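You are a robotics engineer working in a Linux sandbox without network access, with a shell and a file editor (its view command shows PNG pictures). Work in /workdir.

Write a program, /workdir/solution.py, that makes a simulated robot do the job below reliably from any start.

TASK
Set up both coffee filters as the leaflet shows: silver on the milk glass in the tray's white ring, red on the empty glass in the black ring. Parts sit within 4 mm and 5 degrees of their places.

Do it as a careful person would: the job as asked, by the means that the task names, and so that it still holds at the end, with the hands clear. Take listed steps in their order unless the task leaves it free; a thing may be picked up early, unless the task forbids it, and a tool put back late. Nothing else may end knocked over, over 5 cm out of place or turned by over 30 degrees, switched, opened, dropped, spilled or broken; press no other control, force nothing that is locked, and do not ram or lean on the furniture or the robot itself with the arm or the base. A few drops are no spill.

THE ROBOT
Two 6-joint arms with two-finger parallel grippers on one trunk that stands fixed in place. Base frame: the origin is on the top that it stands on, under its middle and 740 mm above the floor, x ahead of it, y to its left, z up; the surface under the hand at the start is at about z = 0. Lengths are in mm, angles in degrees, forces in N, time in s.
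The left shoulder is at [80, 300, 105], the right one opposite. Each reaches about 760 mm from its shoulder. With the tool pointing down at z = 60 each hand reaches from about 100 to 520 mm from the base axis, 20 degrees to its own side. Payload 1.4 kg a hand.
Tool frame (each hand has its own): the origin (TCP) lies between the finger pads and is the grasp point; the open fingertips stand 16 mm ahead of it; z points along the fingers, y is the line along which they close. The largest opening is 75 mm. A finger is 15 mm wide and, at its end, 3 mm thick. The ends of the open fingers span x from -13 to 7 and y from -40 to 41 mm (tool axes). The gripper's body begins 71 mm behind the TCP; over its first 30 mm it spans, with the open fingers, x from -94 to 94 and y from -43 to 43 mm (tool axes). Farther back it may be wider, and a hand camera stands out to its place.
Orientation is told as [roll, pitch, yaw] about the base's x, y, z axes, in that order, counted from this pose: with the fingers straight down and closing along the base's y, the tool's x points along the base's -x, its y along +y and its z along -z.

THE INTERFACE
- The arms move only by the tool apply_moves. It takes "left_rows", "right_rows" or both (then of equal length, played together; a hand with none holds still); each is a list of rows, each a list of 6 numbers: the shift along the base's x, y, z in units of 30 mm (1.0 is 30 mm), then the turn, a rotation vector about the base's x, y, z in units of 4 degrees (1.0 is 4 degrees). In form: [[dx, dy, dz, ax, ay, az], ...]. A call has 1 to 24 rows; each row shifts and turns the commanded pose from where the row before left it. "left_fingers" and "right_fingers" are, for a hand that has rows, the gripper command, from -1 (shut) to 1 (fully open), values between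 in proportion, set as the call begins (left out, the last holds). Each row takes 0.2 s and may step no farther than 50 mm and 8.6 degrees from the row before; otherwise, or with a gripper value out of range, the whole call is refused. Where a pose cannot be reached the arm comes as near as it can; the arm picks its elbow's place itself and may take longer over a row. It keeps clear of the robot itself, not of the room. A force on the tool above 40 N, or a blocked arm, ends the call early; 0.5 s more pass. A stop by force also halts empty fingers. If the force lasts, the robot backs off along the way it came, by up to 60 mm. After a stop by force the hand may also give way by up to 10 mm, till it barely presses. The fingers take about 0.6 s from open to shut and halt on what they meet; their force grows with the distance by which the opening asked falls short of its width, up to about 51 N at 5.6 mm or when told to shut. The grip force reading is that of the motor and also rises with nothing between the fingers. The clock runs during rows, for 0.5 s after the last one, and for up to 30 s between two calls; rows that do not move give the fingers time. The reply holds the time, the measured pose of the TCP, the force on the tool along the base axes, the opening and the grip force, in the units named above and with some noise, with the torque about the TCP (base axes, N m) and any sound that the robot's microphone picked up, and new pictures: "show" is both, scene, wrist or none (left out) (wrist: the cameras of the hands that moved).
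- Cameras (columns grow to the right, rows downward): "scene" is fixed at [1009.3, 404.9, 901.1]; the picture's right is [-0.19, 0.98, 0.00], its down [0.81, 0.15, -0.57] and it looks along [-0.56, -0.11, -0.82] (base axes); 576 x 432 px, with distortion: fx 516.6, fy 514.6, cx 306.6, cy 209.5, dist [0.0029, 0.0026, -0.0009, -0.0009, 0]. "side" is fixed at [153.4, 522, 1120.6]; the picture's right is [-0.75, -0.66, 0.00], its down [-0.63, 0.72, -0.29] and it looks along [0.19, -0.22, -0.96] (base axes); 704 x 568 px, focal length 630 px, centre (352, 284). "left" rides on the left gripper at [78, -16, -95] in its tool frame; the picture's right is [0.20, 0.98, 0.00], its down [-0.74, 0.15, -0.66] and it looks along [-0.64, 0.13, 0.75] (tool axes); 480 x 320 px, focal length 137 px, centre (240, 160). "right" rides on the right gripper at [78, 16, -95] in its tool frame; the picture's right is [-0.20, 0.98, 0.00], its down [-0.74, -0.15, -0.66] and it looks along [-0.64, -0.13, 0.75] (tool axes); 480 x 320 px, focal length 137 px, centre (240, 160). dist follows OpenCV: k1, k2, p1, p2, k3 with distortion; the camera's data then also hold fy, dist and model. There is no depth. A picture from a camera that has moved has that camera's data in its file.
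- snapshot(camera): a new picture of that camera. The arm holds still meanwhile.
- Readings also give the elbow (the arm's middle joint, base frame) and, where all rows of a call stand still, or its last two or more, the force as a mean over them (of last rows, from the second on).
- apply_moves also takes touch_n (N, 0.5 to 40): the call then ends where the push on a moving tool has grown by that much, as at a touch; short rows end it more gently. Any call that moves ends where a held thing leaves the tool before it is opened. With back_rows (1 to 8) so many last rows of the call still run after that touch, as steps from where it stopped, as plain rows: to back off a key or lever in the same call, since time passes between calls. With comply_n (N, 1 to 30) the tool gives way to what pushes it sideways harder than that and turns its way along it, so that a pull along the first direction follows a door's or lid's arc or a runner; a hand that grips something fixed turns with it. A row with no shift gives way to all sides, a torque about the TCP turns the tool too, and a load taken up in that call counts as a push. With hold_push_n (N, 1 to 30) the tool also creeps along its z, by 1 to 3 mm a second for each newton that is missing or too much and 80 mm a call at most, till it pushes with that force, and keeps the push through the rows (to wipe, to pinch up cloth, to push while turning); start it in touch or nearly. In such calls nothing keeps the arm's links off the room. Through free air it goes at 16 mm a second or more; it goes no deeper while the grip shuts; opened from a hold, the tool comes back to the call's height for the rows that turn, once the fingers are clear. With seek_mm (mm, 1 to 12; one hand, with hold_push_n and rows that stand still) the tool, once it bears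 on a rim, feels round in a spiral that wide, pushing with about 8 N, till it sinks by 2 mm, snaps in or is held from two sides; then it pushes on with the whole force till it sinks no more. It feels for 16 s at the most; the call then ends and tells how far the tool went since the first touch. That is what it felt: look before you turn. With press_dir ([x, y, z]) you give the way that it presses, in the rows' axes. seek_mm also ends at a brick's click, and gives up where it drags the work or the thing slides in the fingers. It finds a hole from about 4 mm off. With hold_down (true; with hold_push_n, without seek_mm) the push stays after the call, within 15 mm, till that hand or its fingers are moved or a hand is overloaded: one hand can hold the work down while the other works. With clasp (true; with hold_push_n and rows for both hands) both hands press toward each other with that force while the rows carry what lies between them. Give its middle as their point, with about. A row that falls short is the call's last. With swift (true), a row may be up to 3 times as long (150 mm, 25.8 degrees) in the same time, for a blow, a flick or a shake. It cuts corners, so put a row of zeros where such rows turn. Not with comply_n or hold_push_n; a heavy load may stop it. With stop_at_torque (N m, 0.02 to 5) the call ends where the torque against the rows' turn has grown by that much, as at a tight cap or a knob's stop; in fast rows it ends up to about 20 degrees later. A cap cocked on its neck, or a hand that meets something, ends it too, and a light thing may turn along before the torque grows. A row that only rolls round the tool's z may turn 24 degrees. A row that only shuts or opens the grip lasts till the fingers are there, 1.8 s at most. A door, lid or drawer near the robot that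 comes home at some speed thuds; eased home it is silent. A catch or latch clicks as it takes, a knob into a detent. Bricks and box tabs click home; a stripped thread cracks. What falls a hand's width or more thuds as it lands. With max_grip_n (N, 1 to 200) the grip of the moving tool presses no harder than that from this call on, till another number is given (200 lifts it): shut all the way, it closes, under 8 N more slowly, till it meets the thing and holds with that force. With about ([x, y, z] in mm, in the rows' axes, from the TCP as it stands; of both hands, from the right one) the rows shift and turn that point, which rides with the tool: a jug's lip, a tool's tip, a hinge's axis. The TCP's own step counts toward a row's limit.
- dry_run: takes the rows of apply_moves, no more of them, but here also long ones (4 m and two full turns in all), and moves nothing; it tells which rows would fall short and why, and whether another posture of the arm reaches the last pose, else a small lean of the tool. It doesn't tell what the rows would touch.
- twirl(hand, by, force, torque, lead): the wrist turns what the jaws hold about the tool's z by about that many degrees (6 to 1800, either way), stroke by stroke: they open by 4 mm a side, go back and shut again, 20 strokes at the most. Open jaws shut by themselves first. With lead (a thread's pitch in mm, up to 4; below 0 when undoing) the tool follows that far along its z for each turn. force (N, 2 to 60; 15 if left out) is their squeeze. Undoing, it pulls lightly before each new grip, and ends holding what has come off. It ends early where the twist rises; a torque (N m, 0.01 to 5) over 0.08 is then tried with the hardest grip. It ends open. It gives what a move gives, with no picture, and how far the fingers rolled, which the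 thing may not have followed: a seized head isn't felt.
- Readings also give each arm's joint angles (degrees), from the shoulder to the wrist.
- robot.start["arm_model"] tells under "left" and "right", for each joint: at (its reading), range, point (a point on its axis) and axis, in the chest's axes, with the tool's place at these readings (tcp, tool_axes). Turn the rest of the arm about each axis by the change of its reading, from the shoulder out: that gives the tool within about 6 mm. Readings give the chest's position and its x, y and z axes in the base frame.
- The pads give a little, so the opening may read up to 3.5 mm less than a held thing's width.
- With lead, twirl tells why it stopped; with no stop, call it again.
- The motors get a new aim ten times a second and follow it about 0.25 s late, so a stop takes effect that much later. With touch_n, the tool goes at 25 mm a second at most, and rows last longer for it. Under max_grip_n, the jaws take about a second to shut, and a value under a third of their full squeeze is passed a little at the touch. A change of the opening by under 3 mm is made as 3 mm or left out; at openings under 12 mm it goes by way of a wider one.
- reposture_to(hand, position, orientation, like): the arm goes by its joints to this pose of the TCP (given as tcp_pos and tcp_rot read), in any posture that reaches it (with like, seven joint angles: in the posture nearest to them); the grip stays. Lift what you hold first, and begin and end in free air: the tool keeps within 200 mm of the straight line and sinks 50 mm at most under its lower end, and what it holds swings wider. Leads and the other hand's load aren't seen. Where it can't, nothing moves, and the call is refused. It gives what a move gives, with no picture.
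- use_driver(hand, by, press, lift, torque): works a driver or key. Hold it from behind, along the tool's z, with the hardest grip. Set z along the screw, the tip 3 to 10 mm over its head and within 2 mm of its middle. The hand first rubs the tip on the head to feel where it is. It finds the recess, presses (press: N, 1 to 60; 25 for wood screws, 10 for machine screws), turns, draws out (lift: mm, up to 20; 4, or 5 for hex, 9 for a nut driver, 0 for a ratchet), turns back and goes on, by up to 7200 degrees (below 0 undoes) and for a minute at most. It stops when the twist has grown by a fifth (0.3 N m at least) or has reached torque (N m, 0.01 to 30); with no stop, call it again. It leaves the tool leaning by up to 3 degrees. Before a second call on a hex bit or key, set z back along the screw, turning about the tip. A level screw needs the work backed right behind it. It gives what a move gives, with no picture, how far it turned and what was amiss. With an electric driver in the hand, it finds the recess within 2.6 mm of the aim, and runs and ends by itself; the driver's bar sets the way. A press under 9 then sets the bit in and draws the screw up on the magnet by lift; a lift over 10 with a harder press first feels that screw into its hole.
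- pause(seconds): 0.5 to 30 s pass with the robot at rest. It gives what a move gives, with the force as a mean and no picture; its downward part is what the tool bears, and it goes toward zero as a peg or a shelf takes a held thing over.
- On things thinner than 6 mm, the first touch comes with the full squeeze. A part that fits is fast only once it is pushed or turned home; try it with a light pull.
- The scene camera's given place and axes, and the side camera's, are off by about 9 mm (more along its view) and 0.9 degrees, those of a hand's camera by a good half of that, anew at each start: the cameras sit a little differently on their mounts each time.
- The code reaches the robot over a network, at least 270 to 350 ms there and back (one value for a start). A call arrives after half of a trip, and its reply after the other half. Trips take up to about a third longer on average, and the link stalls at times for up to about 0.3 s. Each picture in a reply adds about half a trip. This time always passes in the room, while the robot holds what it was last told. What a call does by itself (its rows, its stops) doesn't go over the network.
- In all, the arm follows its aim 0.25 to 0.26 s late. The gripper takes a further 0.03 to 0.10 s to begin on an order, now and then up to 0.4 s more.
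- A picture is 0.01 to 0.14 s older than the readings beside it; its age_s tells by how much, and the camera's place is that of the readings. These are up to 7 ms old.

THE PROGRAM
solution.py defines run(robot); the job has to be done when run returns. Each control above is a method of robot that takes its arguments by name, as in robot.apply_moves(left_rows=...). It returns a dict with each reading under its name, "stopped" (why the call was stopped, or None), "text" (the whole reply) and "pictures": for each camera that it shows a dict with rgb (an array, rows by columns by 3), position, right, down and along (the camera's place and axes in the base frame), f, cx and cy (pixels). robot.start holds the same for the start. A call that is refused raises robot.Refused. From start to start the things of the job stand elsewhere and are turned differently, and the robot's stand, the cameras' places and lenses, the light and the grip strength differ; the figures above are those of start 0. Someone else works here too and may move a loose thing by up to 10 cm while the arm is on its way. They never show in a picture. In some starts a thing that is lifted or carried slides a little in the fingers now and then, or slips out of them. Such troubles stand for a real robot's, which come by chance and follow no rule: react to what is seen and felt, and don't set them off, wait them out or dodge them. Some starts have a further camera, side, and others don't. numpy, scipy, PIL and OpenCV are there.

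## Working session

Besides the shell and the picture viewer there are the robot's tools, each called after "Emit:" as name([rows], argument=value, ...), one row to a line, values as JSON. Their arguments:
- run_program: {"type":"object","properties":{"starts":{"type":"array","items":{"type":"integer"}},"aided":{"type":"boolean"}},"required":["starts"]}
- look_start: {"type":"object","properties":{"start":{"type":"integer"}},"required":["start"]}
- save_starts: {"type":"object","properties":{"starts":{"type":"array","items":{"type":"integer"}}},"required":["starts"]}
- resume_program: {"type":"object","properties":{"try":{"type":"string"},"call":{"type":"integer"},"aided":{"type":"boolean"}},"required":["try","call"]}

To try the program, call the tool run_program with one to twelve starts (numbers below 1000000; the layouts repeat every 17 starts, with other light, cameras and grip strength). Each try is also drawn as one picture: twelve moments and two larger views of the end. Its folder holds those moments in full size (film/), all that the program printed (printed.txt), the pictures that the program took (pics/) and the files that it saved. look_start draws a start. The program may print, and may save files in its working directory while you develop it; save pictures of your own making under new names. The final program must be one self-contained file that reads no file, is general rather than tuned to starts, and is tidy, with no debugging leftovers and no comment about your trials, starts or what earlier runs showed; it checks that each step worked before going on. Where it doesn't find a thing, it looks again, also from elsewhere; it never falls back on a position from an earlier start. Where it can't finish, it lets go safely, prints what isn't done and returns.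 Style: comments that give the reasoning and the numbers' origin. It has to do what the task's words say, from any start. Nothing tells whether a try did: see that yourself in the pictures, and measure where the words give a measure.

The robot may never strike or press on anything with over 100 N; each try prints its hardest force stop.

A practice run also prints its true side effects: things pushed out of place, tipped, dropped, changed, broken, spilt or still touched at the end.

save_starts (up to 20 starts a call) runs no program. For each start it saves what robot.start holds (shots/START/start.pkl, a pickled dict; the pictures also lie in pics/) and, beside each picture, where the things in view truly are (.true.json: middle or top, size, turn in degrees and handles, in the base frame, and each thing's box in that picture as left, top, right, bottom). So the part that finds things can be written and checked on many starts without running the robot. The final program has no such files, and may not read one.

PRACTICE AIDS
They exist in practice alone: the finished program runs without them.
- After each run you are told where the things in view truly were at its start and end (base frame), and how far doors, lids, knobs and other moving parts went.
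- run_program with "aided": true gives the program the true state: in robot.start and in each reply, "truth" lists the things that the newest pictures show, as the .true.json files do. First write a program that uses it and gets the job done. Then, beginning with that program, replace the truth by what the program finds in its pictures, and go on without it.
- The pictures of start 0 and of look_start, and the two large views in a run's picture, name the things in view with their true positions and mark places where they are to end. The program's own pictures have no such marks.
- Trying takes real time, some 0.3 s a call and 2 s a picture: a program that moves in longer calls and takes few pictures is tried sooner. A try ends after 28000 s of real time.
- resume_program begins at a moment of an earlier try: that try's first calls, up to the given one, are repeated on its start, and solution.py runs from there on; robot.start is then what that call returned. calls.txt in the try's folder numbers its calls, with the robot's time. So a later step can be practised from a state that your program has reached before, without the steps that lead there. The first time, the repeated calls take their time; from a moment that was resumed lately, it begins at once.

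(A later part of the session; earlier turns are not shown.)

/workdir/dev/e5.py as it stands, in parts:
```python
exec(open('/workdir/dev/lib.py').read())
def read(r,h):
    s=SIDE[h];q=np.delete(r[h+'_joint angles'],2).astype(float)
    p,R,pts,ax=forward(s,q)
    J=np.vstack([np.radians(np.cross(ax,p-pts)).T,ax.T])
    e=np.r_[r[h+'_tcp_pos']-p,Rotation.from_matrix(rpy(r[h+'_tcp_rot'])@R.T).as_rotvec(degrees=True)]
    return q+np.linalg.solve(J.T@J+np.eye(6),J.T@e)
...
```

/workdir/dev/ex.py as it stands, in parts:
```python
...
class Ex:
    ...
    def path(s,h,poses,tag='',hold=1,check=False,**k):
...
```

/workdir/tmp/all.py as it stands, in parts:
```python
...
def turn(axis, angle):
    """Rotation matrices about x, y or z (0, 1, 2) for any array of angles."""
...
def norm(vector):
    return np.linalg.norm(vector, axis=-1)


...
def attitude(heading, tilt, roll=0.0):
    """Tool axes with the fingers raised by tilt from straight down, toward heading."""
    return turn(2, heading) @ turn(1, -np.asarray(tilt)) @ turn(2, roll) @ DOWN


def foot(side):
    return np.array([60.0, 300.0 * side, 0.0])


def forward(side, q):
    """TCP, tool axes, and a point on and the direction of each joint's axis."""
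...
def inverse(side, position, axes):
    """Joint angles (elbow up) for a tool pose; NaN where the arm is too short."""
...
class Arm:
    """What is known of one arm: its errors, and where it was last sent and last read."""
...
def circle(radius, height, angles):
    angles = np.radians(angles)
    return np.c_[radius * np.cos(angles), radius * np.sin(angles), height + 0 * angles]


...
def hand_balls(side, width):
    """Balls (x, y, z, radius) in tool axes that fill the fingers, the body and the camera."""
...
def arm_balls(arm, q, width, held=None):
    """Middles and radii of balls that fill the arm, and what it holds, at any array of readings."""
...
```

Emit:
run_program(starts=[6], aided=true)

```text
start 6: the program ran to its end; ended at 367 s after 740 calls; force stops 0; side effects: none; picture: runs/007_start6/film.png
truly, at the start (base frame, mm): coffee tray middle [256.0, -10.0, 10.0], turned -94.0 degrees; milk glass middle [509.0, -235.0, 41.0], turned -12.0 degrees; silver filter saucer middle [108.0, 94.0, 9.0], turned -14.0 degrees; silver filter chamber middle [226.0, 392.0, 26.0], turned -111.0 degrees; silver filter tamper middle [165.0, -189.0, 19.0], turned -88.0 degrees; silver filter lid middle [398.0, 145.0, 16.0], turned -116.0 degrees; empty glass middle [269.0, 232.0, 41.0], turned 74.0 degrees; red filter saucer middle [231.0, -376.0, 9.0], turned 93.0 degrees; red filter chamber middle [401.0, -160.0, 26.0], turned 116.0 degrees; red filter tamper middle [319.0, 361.0, 19.0], turned 150.0 degrees; red filter lid middle [478.0, -499.0, 16.0], turned -132.0 degrees; leaflet middle [610.0, 101.0, 133.0], turned -94.0 degrees
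truly, at the end (base frame, mm): coffee tray middle [256.0, -10.0, 10.0], turned -94.0 degrees; milk glass middle [509.0, -235.0, 41.0], turned -12.0 degrees; silver filter saucer middle [108.0, 94.0, 9.0], turned -14.0 degrees; silver filter chamber middle [226.0, 392.0, 26.0], turned -111.0 degrees; silver filter tamper middle [165.0, -189.0, 19.0], turned -88.0 degrees; silver filter lid middle [398.0, 145.0, 16.0], turned -116.0 degrees; empty glass middle [269.0, 232.0, 41.0], turned 74.0 degrees; red filter saucer middle [231.0, -376.0, 9.0], turned 93.0 degrees; red filter chamber middle [401.0, -160.0, 26.0], turned 116.0 degrees; red filter tamper middle [319.0, 361.0, 19.0], turned 150.0 degrees; red filter lid middle [478.0, -499.0, 16.0], turned -132.0 degrees; leaflet middle [610.0, 101.0, 133.0], turned -94.0 degrees
, 361.0, 19.0], 'size': [46.0, 46.0, 38.0], 'yaw': 150.0, 'tilt': 0, 'foot_top_z': [0.0, 38.0]}, {'name': 'red filter lid', 'centre': [478.0, -499.0, 16.0], 'size': [57.0, 57.0, 31.0], 'yaw': -132.0, 'tilt': 0, 'foot_top_z': [0.0, 31.0]}, {'name': 'leaflet', 'centre': [610.0, 101.0, 133.0], 'size': [420.0, 193.0, 265.0], 'yaw': -94.0, 'tilt': 0, 'foot_top_z': [0.0, 265.0]}], 'pictures': {}}
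{'stopped': None, 'text': 'left hand would fall short: row 1 (row 1: joint 4 at its end (1 is at the shoulder); short by 671.0 mm and 0.0 degrees; no clear posture reaches the last pose from here)', 'left hand would fall short': 'row 1 (row 1: joint 4 at its end (1 is at the shoulder); short by 671.0 mm and 0.0 degrees; no clear posture reaches the last pose from here)', 'truth': [{'name': 'coffee tray', 'centre': [256.0, -10.0, 10.0], 'size': [260.0, 140.0, 20.0], 'yaw': -94.0, 'tilt': 0, 'foot_top_z': [0.0, 20.0]}, {'name': 'milk glass', 'centre': [509.0, -235.0, 41.0], 'size': [58.0, 58.0, 82.0], 'yaw': -12.0, 'tilt': 0, 'foot_top_z': [0.0, 82.0]}, {'name': 'silver filter saucer', 'centre': [108.0, 94.0, 9.0], 'size': [84.0, 84.0, 18.0], 'yaw': -14.0, 'tilt': 0, 'foot_top_z': [0.0, 18.0]}, {'name': 'silver filter chamber', 'centre': [226.0, 392.0, 26.0], 'size': [52.0, 52.0, 52.0], 'yaw': -111.0, 'tilt': 0, 'foot_top_z': [0.0, 52.0]}, {'name': 'silver filter tamper', 'centre': [165.0, -189.0, 19.0], 'size': [46.0, 46.0, 38.0], 'yaw': -88.0, 'tilt': 0, 'foot_top_z': [0.0, 38.0]}, {'name': 'silver filter lid', 'centre': [398.0, 145.0, 16.0], 'size': [57.0, 57.0, 31.0], 'yaw': -116.0, 'tilt': 0, 'foot_top_z': [0.0, 31.0]}, {'name': 'empty glass', 'centre': [269.0, 232.0, 41.0], 'size': [58.0, 58.0, 82.0], 'yaw': 74.0, 'tilt': 0, 'foot_top_z': [0.0, 82.0]}, {'name': 'red filter saucer', 'centre': [231.0, -376.0, 9.0], 'size': [84.0, 84.0, 18.0], 'yaw': 93.0, 'tilt': 0, 'foot_top_z': [0.0, 18.0]}, {'name': 'red filter chamber', 'centre': [401.0, -160.0, 26.0], 'size': [52.0, 52.0, 52.0], 'yaw': 116.0, 'tilt': 0, 'foot_top_z': [0.0, 52.0]}, {'name': 'red filter tamper', 'centre': [319.0, 361.0, 19.0], 'size': [46.0, 46.0, 38.0], 'yaw': 150.0, 'tilt': 0, 'foot_top_z': [0.0,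 38.0]}, {'name': 'red filter lid', 'centre': [478.0, -499.0, 16.0], 'size': [57.0, 57.0, 31.0], 'yaw': -132.0, 'tilt': 0, 'foot_top_z': [0.0, 31.0]}, {'name': 'leaflet', 'centre': [610.0, 101.0, 133.0], 'size': [420.0, 193.0, 265.0], 'yaw': -94.0, 'tilt': 0, 'foot_top_z': [0.0, 265.0]}], 'pictures': {}}
```

```bash
cd /workdir && cat > tmp/t.py <<'EOF'
exec(open('/workdir/dev/lib.py').read())
L=pickle.load(open('runs/007_start6/log.pkl','rb'));P=L.pop()[1]
for tag,a0,q0,a1,q1,t,F in L[:1+20]+L[31:31+12]+L[49:49+16]:
    print(f'{tag:7s}','want',a1-q0,'moved',q1-q0,'lag',a1-q1)
J=[(a1-q0,q1-q0,a1-q1) for tag,a0,q0,a1,q1,t,F in L if tag=='jump'];J=np.array(J)
C=np.array([q1-q0 for tag,a0,q0,a1,q1,t,F in L[-80:] if tag=='centre']);print('centre',C.std(0))
for j in range(6):
    o=np.argsort(J[:,0,j]);print(j,' '.join(f'{a:.2f}>{b:.2f}' for a,b in zip(J[o,0,j],J[o,1,j])))
import re,collections
print(collections.Counter(re.sub(r'[\d.]+','',t)[:110] for q,t in P))
EOF
python3 tmp/t.py
```

```text
to      want [ 19.36 -25.94  14.7   -9.12   0.69  -0.72] moved [ 18.8  -24.89  13.49  -7.86   0.05  -0.31] lag [ 0.56 -1.05  1.21 -1.26  0.64 -0.41]
far     want [-2.44 -4.05 -1.79 -4.26 -2.36 -3.41] moved [-2.26 -3.33 -0.62 -3.09 -1.45 -2.84] lag [-0.18 -0.72 -1.17 -1.17 -0.92 -0.57]
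back3   want [3.22 3.13 2.68 2.53 2.63 2.98] moved [2.84 2.61 1.7  1.71 1.95 2.24] lag [0.38 0.52 0.98 0.82 0.69 0.74]
wait    want [0.38 0.52 0.98 0.82 0.69 0.74] moved [ 0.06  0.01 -0.01  0.29  0.36  0.27] lag [0.33 0.5  0.99 0.53 0.33 0.47]
centre  want [0. 0. 0. 0. 0. 0.] moved [-0.05 -0.02  0.   -0.03 -0.06  0.03] lag [ 0.05  0.02 -0.    0.03  0.06 -0.03]
wait    want [ 0.05  0.02 -0.    0.03  0.06 -0.03] moved [-0.02 -0.03  0.02 -0.02 -0.05 -0.01] lag [ 0.07  0.05 -0.02  0.05  0.11 -0.02]
far     want [3.   2.7  3.12 2.89 2.89 2.9 ] moved [2.63 2.09 2.21 2.16 2.26 2.29] lag [0.37 0.62 0.91 0.72 0.63 0.61]
back3   want [-3.03 -3.23 -2.94 -2.98 -2.92 -2.94] moved [-2.56 -2.51 -1.89 -2.03 -1.96 -2.11] lag [-0.47 -0.72 -1.04 -0.95 -0.96 -0.82]
wait    want [-0.47 -0.72 -1.04 -0.95 -0.96 -0.82] moved [-0.05 -0.04 -0.03 -0.31 -0.33 -0.36] lag [-0.43 -0.68 -1.01 -0.64 -0.63 -0.47]
centre  want [0. 0. 0. 0. 0. 0.] moved [ 0.06  0.03  0.01  0.02  0.06 -0.02] lag [-0.06 -0.03 -0.01 -0.02 -0.06  0.02]
wait    want [-0.06 -0.03 -0.01 -0.02 -0.06  0.02] moved [0. 0. 0. 0. 0. 0.] lag [-0.06 -0.03 -0.01 -0.02 -0.06  0.02]
far     want [-3.09 -2.86 -3.17 -2.96 -3.13 -2.9 ] moved [-2.5  -2.05 -1.98 -1.92 -2.01 -2.08] lag [-0.58 -0.81 -1.19 -1.03 -1.12 -0.81]
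back3   want [2.82 3.04 2.66 2.67 2.43 2.74] moved [2.64 2.32 1.88 1.75 1.86 2.1 ] lag [0.18 0.73 0.78 0.91 0.57 0.63]
wait    want [0.18 0.73 0.78 0.91 0.57 0.63] moved [0.06 0.04 0.09 0.21 0.33 0.41] lag [0.12 0.68 0.69 0.7  0.24 0.22]
centre  want [0. 0. 0. 0. 0. 0.] moved [-0.09 -0.02 -0.01  0.07 -0.1  -0.05] lag [ 0.09  0.02  0.01 -0.07  0.1   0.05]
wait    want [ 0.09  0.02  0.01 -0.07  0.1   0.05] moved [ 0.03  0.01 -0.01 -0.01 -0.01  0.02] lag [ 0.06  0.01  0.02 -0.06  0.11  0.03]
far     want [2.78 2.84 2.86 2.94 2.8  2.7 ] moved [2.49 1.99 2.21 2.1  2.28 2.12] lag [0.29 0.85 0.64 0.84 0.52 0.58]
back3   want [-3.11 -3.   -3.21 -2.86 -3.03 -2.97] moved [-2.61 -2.16 -2.22 -1.79 -1.95 -2.18] lag [-0.49 -0.84 -0.99 -1.08 -1.09 -0.79]
wait    want [-0.49 -0.84 -0.99 -1.08 -1.09 -0.79] moved [-0.05 -0.01 -0.12 -0.14 -0.34 -0.46] lag [-0.45 -0.83 -0.86 -0.94 -0.75 -0.33]
centre  want [0. 0. 0. 0. 0. 0.] moved [ 0.08  0.01  0.03 -0.01  0.11  0.04] lag [-0.08 -0.01 -0.03  0.01 -0.11 -0.04]
wait    want [-0.08 -0.01 -0.03  0.01 -0.11 -0.04] moved [-0.    0.01  0.01 -0.01 -0.    0.  ] lag [-0.08 -0.02 -0.04  0.01 -0.11 -0.04]
far     want [-1.49 -1.37 -1.93 -1.39 -1.72 -1.34] moved [-0.92 -0.09 -0.61 -0.41 -0.86 -0.59] lag [-0.58 -1.28 -1.32 -0.99 -0.86 -0.75]
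back1   want [0.92 1.12 1.08 1.11 0.94 1.05] moved [ 0.54  0.11  0.65 -0.11  0.46  0.6 ] lag [0.38 1.02 0.43 1.22 0.48 0.44]
centre  want [0. 0. 0. 0. 0. 0.] moved [ 0.08  0.12  0.15  0.08  0.05 -0.01] lag [-0.08 -0.12 -0.15 -0.08 -0.05  0.01]
far     want [1.01 1.6  0.98 1.84 1.13 1.16] moved [0.73 0.45 0.45 0.6  0.56 0.7 ] lag [0.27 1.15 0.52 1.23 0.57 0.46]
back1   want [-1.23 -1.25 -1.88 -0.87 -1.23 -1.34] moved [-0.54  0.06 -0.69 -0.01 -0.17 -0.46] lag [-0.69 -1.31 -1.19 -0.86 -1.06 -0.88]
centre  want [0. 0. 0. 0. 0. 0.] moved [ 0.01 -0.3  -0.01 -0.24 -0.04 -0.24] lag [-0.01  0.3   0.01  0.24  0.04  0.24]
far     want [-1.4  -1.7  -1.88 -1.32 -1.72 -1.35] moved [-0.66 -0.88 -0.15 -0.47 -0.58 -0.56] lag [-0.74 -0.82 -1.73 -0.85 -1.15 -0.79]
back1   want [0.76 1.58 0.67 1.25 0.65 1.01] moved [ 0.47  0.9  -0.14  0.39  0.1   0.46] lag [0.3  0.68 0.82 0.86 0.55 0.55]
centre  want [0. 0. 0. 0. 0. 0.] moved [0.   0.13 0.06 0.08 0.09 0.2 ] lag [-0.   -0.13 -0.06 -0.08 -0.09 -0.2 ]
far     want [0.99 1.25 1.45 1.48 1.16 1.05] moved [0.7  0.24 0.65 0.56 0.5  0.64] lag [0.29 1.01 0.8  0.92 0.67 0.42]
back1   want [-1.21 -1.39 -1.6  -1.18 -1.13 -1.38] moved [-0.62 -0.35 -0.25 -0.34 -0.25 -0.35] lag [-0.59 -1.03 -1.35 -0.84 -0.89 -1.03]
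centre  want [0. 0. 0. 0. 0. 0.] moved [ 0.12 -0.1  -0.12 -0.16 -0.01 -0.19] lag [-0.12  0.1   0.12  0.16  0.01  0.19]
far     want [-3.09 -2.85 -3.64 -2.76 -3.2  -3.  ] moved [-2.44 -1.99 -2.52 -1.89 -2.12 -2.04] lag [-0.66 -0.86 -1.13 -0.87 -1.08 -0.95]
back3   want [2.74 2.99 2.72 2.83 2.47 2.6 ] moved [2.44 2.39 2.11 1.79 1.81 2.  ] lag [0.31 0.6  0.61 1.04 0.66 0.6 ]
creep   want [0.38 0.67 0.68 1.11 0.73 0.67] moved [ 0.1  -0.02  0.51  0.22  0.32  0.39] lag [0.28 0.69 0.17 0.89 0.41 0.28]
creep   want [0.35 0.76 0.24 0.96 0.48 0.35] moved [ 0.04 -0.02 -0.    0.21 -0.01 -0.03] lag [0.31 0.77 0.24 0.75 0.5  0.38]
creep   want [0.38 0.84 0.31 0.82 0.57 0.45] moved [-0.    0.01  0.02  0.04  0.   -0.  ] lag [0.38 0.83 0.29 0.77 0.57 0.45]
creep   want [0.45 0.9  0.36 0.84 0.64 0.52] moved [ 0.09  0.02 -0.    0.03  0.1   0.28] lag [0.37 0.88 0.37 0.81 0.53 0.24]
creep   want [0.44 0.95 0.44 0.88 0.6  0.31] moved [ 0.12  0.02  0.14 -0.01  0.01  0.11] lag [0.32 0.93 0.29 0.9  0.59 0.2 ]
creep   want [0.39 1.   0.36 0.97 0.66 0.27] moved [ 0.03  0.45 -0.02  0.4   0.21  0.01] lag [0.36 0.56 0.38 0.56 0.45 0.26]
far     want [2.54 2.29 2.11 2.44 2.48 2.29] moved [2.31 1.46 1.46 1.53 1.88 1.79] lag [0.23 0.83 0.65 0.91 0.59 0.5 ]
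back3   want [-3.17 -3.02 -3.2  -2.79 -2.96 -3.05] moved [-2.37 -2.45 -1.95 -2.05 -1.9  -2.21] lag [-0.8  -0.58 -1.25 -0.74 -1.05 -0.84]
creep   want [-0.87 -0.65 -1.32 -0.81 -1.12 -0.91] moved [-0.39  0.01  0.   -0.26 -0.49 -0.24] lag [-0.48 -0.66 -1.32 -0.56 -0.63 -0.67]
creep   want [-0.55 -0.73 -1.39 -0.63 -0.7  -0.74] moved [ 0.01 -0.02 -0.01 -0.09  0.01 -0.19] lag [-0.56 -0.71 -1.38 -0.54 -0.71 -0.55]
creep   want [-0.63 -0.78 -1.45 -0.61 -0.78 -0.62] moved [-0.03 -0.06 -0.25 -0.05 -0.02 -0.16] lag [-0.6  -0.72 -1.2  -0.56 -0.76 -0.46]
creep   want [-0.67 -0.79 -1.27 -0.63 -0.83 -0.53] moved [-0.01  0.02 -0.06  0.03  0.   -0.  ] lag [-0.66 -0.81 -1.21 -0.66 -0.83 -0.53]
creep   want [-0.73 -0.88 -1.28 -0.73 -0.9  -0.6 ] moved [ 0.01 -0.5   0.   -0.35 -0.    0.01] lag [-0.74 -0.38 -1.28 -0.39 -0.9  -0.61]
creep   want [-0.81 -0.45 -1.35 -0.46 -0.97 -0.68] moved [-0.03  0.01 -0.03 -0.01 -0.02  0.04] lag [-0.78 -0.47 -1.32 -0.44 -0.95 -0.72]
centre [0.09 0.13 0.04 0.18 0.05 0.12]
0 -0.98>-0.44 -0.97>-0.36 -0.94>-0.56 -0.88>-0.38 -0.88>-0.34 -0.82>-0.27 -0.80>-0.29 -0.66>-0.28 -0.65>-0.13 -0.61>-0.14 -0.61>-0.29 -0.59>-0.20 -0.57>-0.11 -0.51>-0.27 -0.48>-0.28 -0.47>-0.18 -0.45>-0.10 -0.44>-0.21 0.41>0.33 0.42>0.27 0.44>0.16 0.51>0.16 0.51>0.25 0.52>0.22 0.61>0.31 0.62>0.06 0.65>0.29 0.71>0.32 0.79>0.29 0.80>0.30 0.80>0.36 0.81>0.24 0.86>0.59 0.87>0.50 0.88>0.57 0.89>0.34 0.91>0.64 0.92>0.51 0.93>0.66 0.95>0.64
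1 -1.40>-1.00 -1.37>-0.91 -1.29>-0.96 -1.28>-0.99 -1.25>-0.52 -1.22>-0.79 -1.19>-0.52 -1.18>-0.57 -1.14>-0.45 -1.11>-0.65 -1.10>-0.64 -1.10>-0.61 -1.08>-0.34 -1.07>-0.93 -1.04>-0.51 -1.01>-0.53 -0.99>-0.39 0.87>0.02 0.90>0.05 0.93>0.02 0.95>0.07 1.00>0.07 1.04>0.03 1.07>0.01 1.08>0.02 1.14>0.06 1.14>0.06 1.20>0.02 1.20>0.17 1.25>0.18 1.28>0.06 1.34>0.19 1.34>0.06 1.34>0.15 1.35>0.05 1.38>0.14 1.40>0.62 1.40>0.29 1.42>0.06 1.44>0.15
2 -1.45>-0.07 -1.44>-0.09 -1.44>-0.02 -1.43>-0.03 -1.37>-0.03 -1.37>-0.09 -1.35>-0.04 -1.32>-0.03 -1.29>-0.04 -1.28>-0.01 -1.28>-0.05 -1.24>-0.05 -1.19>-0.04 -1.18>-0.04 -1.18>0.02 -1.09>-0.03 -1.05>0.06 -1.01>-0.01 -0.93>0.03 -0.93>0.01 -0.90>0.00 -0.87>-0.05 0.86>0.67 0.88>0.26 0.89>0.19 0.89>0.32 0.95>0.35 0.97>0.27 0.98>0.36 1.04>0.39 1.07>0.85 1.11>0.49 1.17>0.69 1.19>0.48 1.25>0.66 1.28>0.90 1.37>0.97 1.40>1.10 1.42>0.94 1.44>1.04
3 -1.28>-0.29 -1.27>-0.32 -1.19>-0.06 -1.14>-0.24 -1.07>-0.23 -1.06>-0.47 -1.04>-0.27 -1.03>-0.20 -1.02>-0.09 -0.98>-0.05 -0.95>-0.07 -0.94>-0.01 -0.94>-0.07 -0.84>-0.09 -0.76>-0.05 -0.74>-0.04 -0.74>-0.05 0.71>0.05 0.77>0.00 0.79>0.15 0.81>0.02 0.81>0.33 0.94>0.24 0.99>0.31 1.04>0.10 1.05>0.27 1.06>0.15 1.06>0.32 1.12>0.33 1.13>0.15 1.13>0.33 1.13>0.03 1.15>0.26 1.15>0.20 1.20>0.41 1.21>0.38 1.23>0.28 1.24>0.42 1.26>0.43 1.27>0.33
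4 -1.13>-0.31 -1.11>-0.20 -1.09>-0.12 -1.02>-0.22 -0.99>-0.23 -0.90>-0.15 -0.89>-0.33 -0.89>-0.11 -0.86>-0.08 -0.85>-0.28 -0.83>-0.13 -0.82>-0.12 -0.80>-0.11 -0.78>-0.10 -0.78>-0.12 -0.75>-0.05 -0.62>-0.01 0.55>0.13 0.56>0.21 0.59>0.22 0.60>0.20 0.67>0.37 0.67>0.21 0.71>0.28 0.73>0.37 0.76>0.18 0.77>0.12 0.78>0.27 0.79>0.26 0.81>0.46 0.86>0.12 0.87>0.22 0.91>0.51 0.93>0.48 1.06>0.73 1.07>0.52 1.08>0.33 1.10>0.28 1.13>0.62 1.15>0.71
5 -1.15>-0.18 -1.14>-0.47 -1.13>-0.21 -1.11>-0.22 -1.08>-0.38 -1.03>-0.29 -1.03>-0.19 -1.02>-0.35 -1.00>-0.38 -1.00>-0.11 -0.89>-0.15 -0.88>-0.37 -0.87>-0.07 -0.86>-0.34 -0.72>-0.05 -0.70>-0.09 -0.62>-0.07 -0.60>-0.06 -0.60>-0.09 -0.60>-0.08 -0.55>-0.02 0.59>0.14 0.64>0.32 0.69>0.21 0.74>0.41 0.75>0.38 0.76>0.09 0.78>0.32 0.79>0.35 0.81>0.27 0.90>0.45 0.98>0.58 0.99>0.81 1.01>0.61 1.01>0.60 1.05>0.32 1.07>0.78 1.10>0.59 1.11>0.74 1.11>0.76
Counter({'every row is in reach': 434, "left hand would fall short: row  (row : the arm would meet the robot's body; short by  mm and  degrees; no cle": 119, "left hand would fall short: row  (row : the arm would meet the robot's body; short by  mm and  degrees; anothe": 5, 'left hand would fall short: row  (row : joint  at its end ( is at the shoulder); short by  mm and  degrees; an': 1, 'left hand would fall short: row  (row : joint  at its end ( is at the shoulder); short by  mm and  degrees; no': 1, 'left hand would fall short: row  (row : joint ,  at its end ( is at the shoulder); short by  mm and  degrees; ': 1})
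```

```bash
cd /workdir && cat > tmp/t.py <<'EOF'
exec(open('/workdir/dev/lib.py').read())
L=pickle.load(open('runs/007_start6/log.pkl','rb'));P=L.pop()[1]
a=Arm('left');a.errors=a.errors*0
Q=np.array([q for q,t in P]);bad=np.array(['body' in t for q,t in P]);ok=np.array(['every' in t for q,t in P])
M,R=arm_balls(a,Q,75);n=len(hand_balls(1,75))
H=M[:,:n];r=R[:n]
rad=norm(H[...,:2]-foot(1)[:2])-r; 
post=(norm(H[...,:2])-r).min(1)
cam=H[:,-3]
sel=post>150
o=np.argsort(rad.min(1))
for i in o:
    if sel[i] and (bad[i] or rad[i].min()<85) and rad[i].min()>35: print('BAD' if bad[i] else 'ok ',round(rad[i].min()),rad[i].argmin(),(H[i,rad[i].argmin()]-foot(1)).round(),Q[i].round())
print('post')
for i in np.argsort(post):
    if rad[i].min()>100 and (bad[i] or post[i]<70): 
        k=(norm(H[i,:,:2])-r).argmin();print('BAD' if bad[i] else 'ok ',round(post[i]),k,H[i,k].round())
EOF
python3 tmp/t.py | awk '{printf "%s |", $0; if (NR%2==0) print ""}' | tr -s ' '
```

```text
BAD 36 30 [ 63. 26. 187.] [ -9. -62. 153. 70. 121. 57.] |BAD 36 31 [-17. 50. 76.] [-73. -57. 154. 60. 52. -54.] |
BAD 37 15 [ 49. 19. 143.] [ 4. -40. 137. 83. 83. -86.] |ok 38 31 [-35. -40. 196.] [ 53. -36. 133. 79. 91. 18.] |
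ok 42 31 [ 29. 50. 156.] [-10. -49. 136. 73. 62. -51.] |ok 43 31 [ 48. -33. 137.] [-20. -56. 142. 63. 107. 27.] |
BAD 43 15 [ 38. -43. 121.] [ 22. -37. 141. 81. 57. -99.] |BAD 43 15 [ 51. 28. 133.] [-38. -40. 138. 78. 73. -77.] |
BAD 43 15 [ 8. -58. 89.] [ 37. -43. 151. 72. 52. -90.] |BAD 44 31 [50. 32. 45.] [ -9. -49. 162. 37. 66. -34.] |
BAD 44 5 [ 58. 9. 120.] [ 8. -33. 140. 84. 122. 109.] |ok 44 31 [ 12. 59. 243.] [-28. -36. 115. 84. 74. -40.] |
BAD 44 5 [ 59. -1. 107.] [ -3. -35. 143. 80. 113. 110.] |BAD 45 15 [ 22. -56. 118.] [ 48. -41. 142. 75. 66. -81.] |
ok 45 31 [ 61. -6. 242.] [ 1. -19. 115. 82. 90. -5.] |ok 46 31 [ 60. -12. 170.] [ 14. -46. 133. 55. 78. -16.] |
ok 46 28 [ 42. 49. 217.] [-26. -48. 127. 85. 114. 55.] |BAD 46 31 [ 43. 45. 113.] [-21. -46. 146. 52. 69. -33.] |
ok 47 31 [ 22. 59. 223.] [-30. -42. 117. 83. 59. -52.] |BAD 47 31 [ 58. 25. 125.] [ 29. -46. 144. 64. 69. -47.] |
BAD 49 31 [ 57. -32. 85.] [ 40. -37. 151. 39. 81. -18.] |BAD 51 31 [ 13. 66. 145.] [-19. -40. 141. 67. 79. -43.] |
ok 52 5 [ 67. 0. 170.] [ 26. -41. 130. 82. 113. 68.] |BAD 52 31 [-26. 63. 85.] [-44. -44. 156. 57. 76. -48.] |
BAD 52 5 [ 4. 67. 78.] [-58. -43. 152. 62. 95. 34.] |ok 53 31 [ 15. 67. 254.] [-55. -19. 112. 85. 89. -20.] |
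BAD 53 5 [ 68. -9. 103.] [ -7. -35. 144. 70. 95. 78.] |ok 53 15 [ 44. -53. 144.] [ 17. -46. 138. 75. 70. -55.] |
ok 55 31 [ 53. 47. 169.] [ 3. -31. 134. 67. 84. -35.] |ok 56 31 [ 64. -32. 152.] [ 42. -30. 135. 57. 83. -21.] |
BAD 56 31 [ -7. -72. 109.] [ 41. -50. 149. 58. 105. 31.] |BAD 56 5 [ 71. -10. 87.] [ 24. -38. 148. 62. 98. 50.] |
ok 57 32 [ -9. -65. 186.] [ 48. -45. 136. 75. 98. 32.] |BAD 58 15 [ 73. -8. 122.] [ 5. -32. 138. 80. 66. -105.] |
ok 59 5 [ 71. -18. 129.] [ 21. -35. 137. 77. 111. 87.] |BAD 59 5 [ 73. -10. 73.] [ 7. -31. 149. 59. 95. 63.] |
BAD 60 5 [53. 54. 94.] [-38. -35. 145. 67. 110. 82.] |BAD 63 15 [ 75. 21. 102.] [-43. -35. 145. 71. 55. -91.] |
ok 64 15 [ 49. 62. 180.] [-64. -34. 126. 83. 72. -70.] |ok 64 31 [-18. -78. 221.] [ 58. -34. 121. 76. 98. 25.] |
ok 64 31 [ 53. 60. 217.] [-50. -35. 119. 62. 83. -10.] |ok 64 31 [ 80. -9. 190.] [ 44. -29. 128. 70. 82. -36.] |
ok 65 15 [ 49. -64. 187.] [ 43. -32. 123. 84. 84. -52.] |ok 66 31 [ 67. -47. 158.] [-24. -39. 139. 68. 98. 32.] |
ok 67 15 [ 81. 5. 122.] [-28. -41. 142. 68. 71. -57.] |ok 67 5 [ 76. -30. 116.] [ 28. -32. 139. 73. 113. 89.] |
ok 67 31 [ 56. -61. 77.] [ -2. -43. 155. 47. 104. 33.] |ok 67 31 [ 80. 21. 185.] [-31. -45. 130. 53. 96. 6.] |
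ok 67 31 [ 82. -13. 148.] [-27. -45. 138. 58. 105. 26.] |ok 67 31 [ 47. 69. 215.] [-27. -20. 121. 75. 88. -27.] |
ok 69 31 [ 73. 43. 139.] [-12. -13. 135. 57. 89. -20.] |ok 69 5 [79. 29. 96.] [-35. -31. 144. 68. 99. 93.] |
BAD 70 31 [ 45. 73. 104.] [-48. -23. 143. 43. 84. -18.] |BAD 70 15 [85. 2. 79.] [-11. -30. 147. 58. 85. -49.] |
ok 70 5 [ 85. -1. 195.] [ 29. -40. 124. 81. 104. 41.] |ok 71 5 [ 83. -21. 133.] [ 40. -30. 136. 80. 129. 99.] |
ok 71 5 [ 79. 35. 123.] [-46. -32. 139. 74. 93. 90.] |BAD 72 31 [88. 1. 50.] [ 23. -43. 156. 53. 47. -70.] |
ok 72 15 [ 81. 33. 170.] [-44. -38. 129. 77. 71. -57.] |ok 73 31 [ 37. -80. 196.] [ 32. -44. 126. 67. 113. 32.] |
ok 74 31 [-12. -89. 214.] [ 67. -43. 121. 69. 113. 31.] |ok 75 5 [ 88. -18. 138.] [ 34. -37. 137. 71. 116. 70.] |
ok 75 5 [ 90. -4. 161.] [ 27. -35. 131. 78. 122. 78.] |ok 75 31 [ 81. -43. 202.] [ 22. -39. 124. 54. 84. -7.] |
ok 75 31 [ 75. -52. 204.] [ 16. -25. 121. 66. 92. 7.] |ok 78 5 [ 45. 81. 103.] [-34. -34. 144. 66. 126. 83.] |
ok 78 31 [ 81. 48. 217.] [-15. -31. 117. 66. 73. -30.] |ok 79 31 [ 52. -79. 215.] [ 23. -38. 120. 70. 108. 30.] |
ok 80 31 [ 92. 27. 253.] [-40. -17. 109. 81. 91. 11.] |ok 80 31 [ 96. -13. 164.] [-12. -46. 134. 50. 107. 18.] |
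ok 82 31 [ 72. 66. 177.] [-43. -35. 128. 51. 81. -12.] |ok 82 31 [ 88. -44. 177.] [ 0. -46. 130. 62. 118. 35.] |
ok 82 31 [ 98. -7. 139.] [ 22. -33. 136. 51. 72. -33.] |ok 83 5 [55. 81. 98.] [-51. -29. 142. 63. 107. 78.] |
ok 83 31 [ 81. -57. 144.] [ 6. -46. 138. 57. 115. 35.] |ok 83 5 [ 95. 24. 150.] [ 8. -33. 132. 75. 121. 79.] |
ok 84 31 [ 75. 67. 219.] [-25. -28. 116. 68. 75. -30.] |ok 84 15 [ 72. -68. 71.] [ 26. -29. 149. 56. 62. -80.] |
ok 84 31 [ 62. -79. 131.] [ 47. -32. 138. 42. 87. -5.] |post |
BAD -27 29 [ 4. -2. 202.] |BAD -20 29 [-10. 8. 231.] |
BAD -19 30 [ 10. -8. 313.] |BAD -17 30 [ 6. -13. 234.] |
BAD -16 30 [-16. 1. 274.] |BAD -13 29 [ 18. -1. 250.] |
BAD -11 26 [ -6. -5. 222.] |BAD -10 29 [ 9. 19. 132.] |
BAD -10 21 [ -9. -4. 280.] |BAD -9 20 [ 8. -6. 127.] |
BAD -8 21 [ -9. 6. 149.] |BAD -8 19 [ -5. -3. 163.] |
BAD -8 26 [ 9. 7. 151.] |BAD -6 25 [ 12. -5. 223.] |
BAD -5 28 [ 6. 12. 170.] |ok -5 29 [ 26. 3. 175.] |
BAD -4 20 [-15. -2. 227.] |ok -3 19 [ -4. 10. 269.] |
BAD -2 22 [-15. -8. 159.] |BAD -1 25 [-18. 2. 178.] |
BAD -1 15 [ -8. 11. 214.] |BAD -1 15 [ 9. 10. 103.] |
BAD 0 9 [-9. 10. 99.] |BAD 0 15 [ 5. -14. 88.] |
BAD 0 17 [ 9. -3. 72.] |BAD 0 9 [-14. -2. 165.] |
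BAD 4 18 [15. 2. 84.] |BAD 5 7 [-10. 11. 200.] |
BAD 6 8 [-12. 13. 220.] |BAD 8 9 [ 22. -0. 100.] |
ok 9 32 [ 0. -17. 205.] |BAD 10 9 [-16. 17. 142.] |
BAD 10 9 [24. 4. 84.] |BAD 10 32 [ -2. 18. 219.] |
ok 11 32 [ 8. 17. 238.] |BAD 12 26 [ 25. 17. 148.] |
BAD 12 18 [12. 20. 85.] |ok 13 19 [ 23. 14. 204.] |
ok 16 31 [ 32. -2. 162.] |BAD 16 17 [26. 2. 49.] |
ok 17 9 [ -5. 31. 151.] |ok 19 21 [ 38. -0. 124.] |
BAD 19 5 [-25. 24. 152.] |BAD 20 8 [-4. 31. 96.] |
ok 20 19 [ 33. 7. 180.] |ok 21 9 [-16. 30. 232.] |
BAD 21 5 [-34. -11. 116.] |BAD 21 32 [ 1. 29. 101.] |
ok 22 31 [-16. 35. 142.] |ok 24 19 [-18. 34. 226.] |
BAD 25 15 [ 38. -12. 97.] |ok 25 31 [ 38. 15. 244.] |
BAD 27 18 [-3. 39. 93.] |ok 29 20 [ 47. 10. 168.] |
ok 29 31 [ 38. 24. 160.] |ok 29 19 [ 37. 21. 237.] |
BAD 29 18 [ 31. 28. 114.] |BAD 32 9 [-46. 7. 175.] |
BAD 34 5 [-19. 45. 198.] |BAD 36 15 [ 36. -35. 78.] |
ok 38 19 [-16. 50. 148.] |BAD 41 9 [-37. 41. 173.] |
ok 41 9 [-13. 54. 149.] |ok 41 19 [-39. 40. 152.] |
ok 43 19 [ 1. 57. 134.] |ok 45 19 [ 46. 36. 154.] |
ok 47 19 [ 42. 45. 234.] |ok 47 31 [ 52. 36. 147.] |
ok 49 32 [ 20. 53. 118.] |ok 52 19 [ -9. 65. 197.] |
ok 53 15 [ 67. 12. 216.] |ok 53 15 [58. 36. 80.] |
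ok 55 15 [ 64. 27. 198.] |ok 55 9 [ 66. 21. 139.] |
ok 56 19 [-57. 40. 132.] |ok 56 15 [43. 57. 75.] |
ok 59 20 [ 58. 53. 211.] |ok 60 19 [ 36. 65. 118.] |
ok 60 31 [ 27. 71. 100.] |ok 60 19 [ 74. -0. 266.] |
ok 63 31 [ 71. -33. 161.] |ok 64 15 [ 78. -14. 222.] |
ok 65 19 [78. -9. 91.] |ok 65 31 [ 45. 68. 119.] |
ok 66 19 [-22. 77. 247.] |ok 66 21 [ 71. 47. 178.] |
ok 67 15 [ 82. -10. 204.] |BAD 69 19 [-24. 79. 115.] |
ok 69 15 [84. 4. 96.] |ok 69 15 [84. 9. 95.] |
ok 70 15 [ 81. 25. 219.] |
```

```bash
cd /workdir && cat > dev/e6.py <<'EOF'
from e5 import *
def run(robot):
    h='left';s=1;log=[];st=dict(q=read(robot.start,h));st['aim']=st['q']
    rng=np.random.default_rng(0)
    def play(aims,tag,**k):
        qs=np.vstack([st['aim'],aims]);p,R=forward(s,qs)[:2]
        rows=np.c_[np.diff(p,axis=0)/30,Rotation.from_matrix(R[1:]@np.swapaxes(R[:-1],1,2)).as_rotvec(degrees=True)/4]
        for i in range(0,len(rows),24): r=robot.apply_moves(left_rows=rows[i:i+24].tolist())
        q=read(r,h);log.append((tag,st['aim'],st['q'],np.array(aims),q,k));st.update(q=q,aim=qs[-1])
    fr=np.array([0.4,0.85,0.85,0.7,0.55,0.55])
    def glide(goal,tag):
        a=st['q'];n=int(np.abs(goal-a).max()/2)+2;d=np.sign(goal-a)*(np.abs(goal-a)>.08)
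        play([a+(goal-a)*(1-np.cos(np.pi*t))/2+d*fr for t in np.arange(1,n+1)/n]+[goal+d*fr]*2+[goal],tag,goal=goal)
    try:
        q0=inverse(s,foot(s)+turn(2,-20)@[300,0,190],attitude(-20,20))
        glide(q0,'to')
        for rep in range(60):
            glide(q0+rng.uniform(-3,3,6),'glide')
        for rep in range(100):
            if rep%10==0: glide(q0,'to')
            d=rng.choice([-1,1],6);m=rng.uniform(.4,2.4,6)*[.7,1,1,1,1,1]
            if rep%2: m[[0,1,2]]=0
            play([st['q']+d*m,st['q'],st['q']],'pulse',amp=d*m)
    finally: pickle.dump(log,open('log.pkl','wb'))
EOF
cat > solution.py <<'EOF'
import sys; sys.path.insert(0,'/workdir/dev')
from e6 import run
EOF
```

```text
(no output)
```

Emit:
run_program(starts=[6,7], aided=true)

```text
start 6: the program ran to its end; ended at 291 s after 171 calls; force stops 0; side effects: none; picture: runs/008_start6/film.png
truly, at the start (base frame, mm): coffee tray middle [256.0, -10.0, 10.0], turned -94.0 degrees; milk glass middle [509.0, -235.0, 41.0], turned -12.0 degrees; silver filter saucer middle [108.0, 94.0, 9.0], turned -14.0 degrees; silver filter chamber middle [226.0, 392.0, 26.0], turned -111.0 degrees; silver filter tamper middle [165.0, -189.0, 19.0], turned -88.0 degrees; silver filter lid middle [398.0, 145.0, 16.0], turned -116.0 degrees; empty glass middle [269.0, 232.0, 41.0], turned 74.0 degrees; red filter saucer middle [231.0, -376.0, 9.0], turned 93.0 degrees; red filter chamber middle [401.0, -160.0, 26.0], turned 116.0 degrees; red filter tamper middle [319.0, 361.0, 19.0], turned 150.0 degrees; red filter lid middle [478.0, -499.0, 16.0], turned -132.0 degrees; leaflet middle [610.0, 101.0, 133.0], turned -94.0 degrees
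truly, at the end (base frame, mm): coffee tray middle [256.0, -10.0, 10.0], turned -94.0 degrees; milk glass middle [509.0, -235.0, 41.0], turned -12.0 degrees; silver filter saucer middle [108.0, 94.0, 9.0], turned -14.0 degrees; silver filter chamber middle [226.0, 392.0, 26.0], turned -111.0 degrees; silver filter tamper middle [165.0, -189.0, 19.0], turned -88.0 degrees; silver filter lid middle [398.0, 145.0, 16.0], turned -116.0 degrees; empty glass middle [269.0, 232.0, 41.0], turned 74.0 degrees; red filter saucer middle [231.0, -376.0, 9.0], turned 93.0 degrees; red filter chamber middle [401.0, -160.0, 26.0], turned 116.0 degrees; red filter tamper middle [319.0, 361.0, 19.0], turned 150.0 degrees; red filter lid middle [478.0, -499.0, 16.0], turned -132.0 degrees; leaflet middle [610.0, 101.0, 133.0], turned -94.0 degrees

start 7: the program ran to its end; ended at 302 s after 171 calls; force stops 0; side effects: none; picture: runs/008_start7/film.png
truly, at the start (base frame, mm): coffee tray middle [256.0, 165.0, 10.0], turned -100.0 degrees; milk glass middle [378.0, -67.0, 41.0], turned -105.0 degrees; silver filter saucer middle [96.0, 491.0, 9.0], turned 70.0 degrees; silver filter chamber middle [328.0, 426.0, 26.0], turned 16.0 degrees; silver filter tamper middle [195.0, -224.0, 19.0], turned 96.0 degrees; silver filter lid middle [411.0, 262.0, 16.0], turned -93.0 degrees; empty glass middle [416.0, 155.0, 41.0], turned -77.0 degrees; red filter saucer middle [214.0, -83.0, 9.0], turned -56.0 degrees; red filter chamber middle [491.0, -284.0, 26.0], turned 26.0 degrees; red filter tamper middle [177.0, 377.0, 19.0], turned -14.0 degrees; red filter lid middle [286.0, -306.0, 16.0], turned -106.0 degrees; leaflet middle [618.0, 235.0, 133.0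], turned -87.0 degrees
truly, at the end (base frame, mm): coffee tray middle [256.0, 165.0, 10.0], turned -100.0 degrees; milk glass middle [378.0, -67.0, 41.0], turned -105.0 degrees; silver filter saucer middle [96.0, 491.0, 9.0], turned 70.0 degrees; silver filter chamber middle [328.0, 426.0, 26.0], turned 16.0 degrees; silver filter tamper middle [195.0, -224.0, 19.0], turned 96.0 degrees; silver filter lid middle [411.0, 262.0, 16.0], turned -93.0 degrees; empty glass middle [416.0, 155.0, 41.0], turned -77.0 degrees; red filter saucer middle [214.0, -83.0, 9.0], turned -56.0 degrees; red filter chamber middle [491.0, -284.0, 26.0], turned 26.0 degrees; red filter tamper middle [177.0, 377.0, 19.0], turned -14.0 degrees; red filter lid middle [286.0, -306.0, 16.0], turned -106.0 degrees; leaflet middle [618.0, 235.0, 133.0], turned -87.0 degrees
```

```bash
cd /workdir && cat > tmp/t.py <<'EOF'
exec(open('/workdir/dev/lib.py').read())
try:
    import matplotlib; matplotlib.use('Agg'); import matplotlib.pyplot as plt
except Exception as e: plt=None;print(e)
img=np.full((4*220,6*220,3),255,np.uint8)
for r,s in enumerate((6,7)):
    L=pickle.load(open(f'runs/008_start{s}/log.pkl','rb'))
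    G=np.array([(k['goal']-q0,q1-k['goal']) for tag,a0,q0,aims,q1,k in L if tag=='glide'])
    P=np.array([(k['amp'],q1-q0) for tag,a0,q0,aims,q1,k in L if tag=='pulse'])
    for d in (1,-1):
        print(s,d,'mean',np.array([G[d*G[:,0,j]>.5,1,j].mean() for j in range(6)]),'sd',np.array([G[d*G[:,0,j]>.5,1,j].std() for j in range(6)]))
    for j in range(6):
        for row,D,sx,sy in((2*r,G,18,100),(2*r+1,P,42,100)):
            cx,cy=j*220+110,row*220+110
            cv2.line(img,(cx-105,cy),(cx+105,cy),(200,200,200));cv2.line(img,(cx,cy-105),(cx,cy+105),(200,200,200))
            for v in(-.5,.5,1,-1):cv2.line(img,(cx-5,int(cy-v*sy)),(cx+5,int(cy-v*sy)),(0,0,255))
            for v in(-2,-1,1,2):cv2.line(img,(int(cx+v*sx),cy-5),(int(cx+v*sx),cy+5),(0,0,255))
            for x,y in D[:,:,j]:cv2.circle(img,(int(cx+x*sx),int(cy-y*sy)),2,(120,0,0),-1)
cv2.imwrite('tmp/m.png',img)
EOF
python3 tmp/t.py
```

```text
No module named 'matplotlib'
6 1 mean [ 0.03  0.07 -0.02  0.11 -0.03  0.08] sd [0.09 0.14 0.15 0.14 0.14 0.14]
6 -1 mean [0.18 0.13 0.18 0.2  0.22 0.15] sd [0.11 0.12 0.19 0.11 0.12 0.14]
7 1 mean [-0.15 -0.05  0.2  -0.23 -0.19 -0.06] sd [0.1  0.15 0.22 0.13 0.09 0.11]
7 -1 mean [-0.04  0.07  0.41  0.18  0.13 -0.06] sd [0.11 0.17 0.2  0.16 0.1  0.16]
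```

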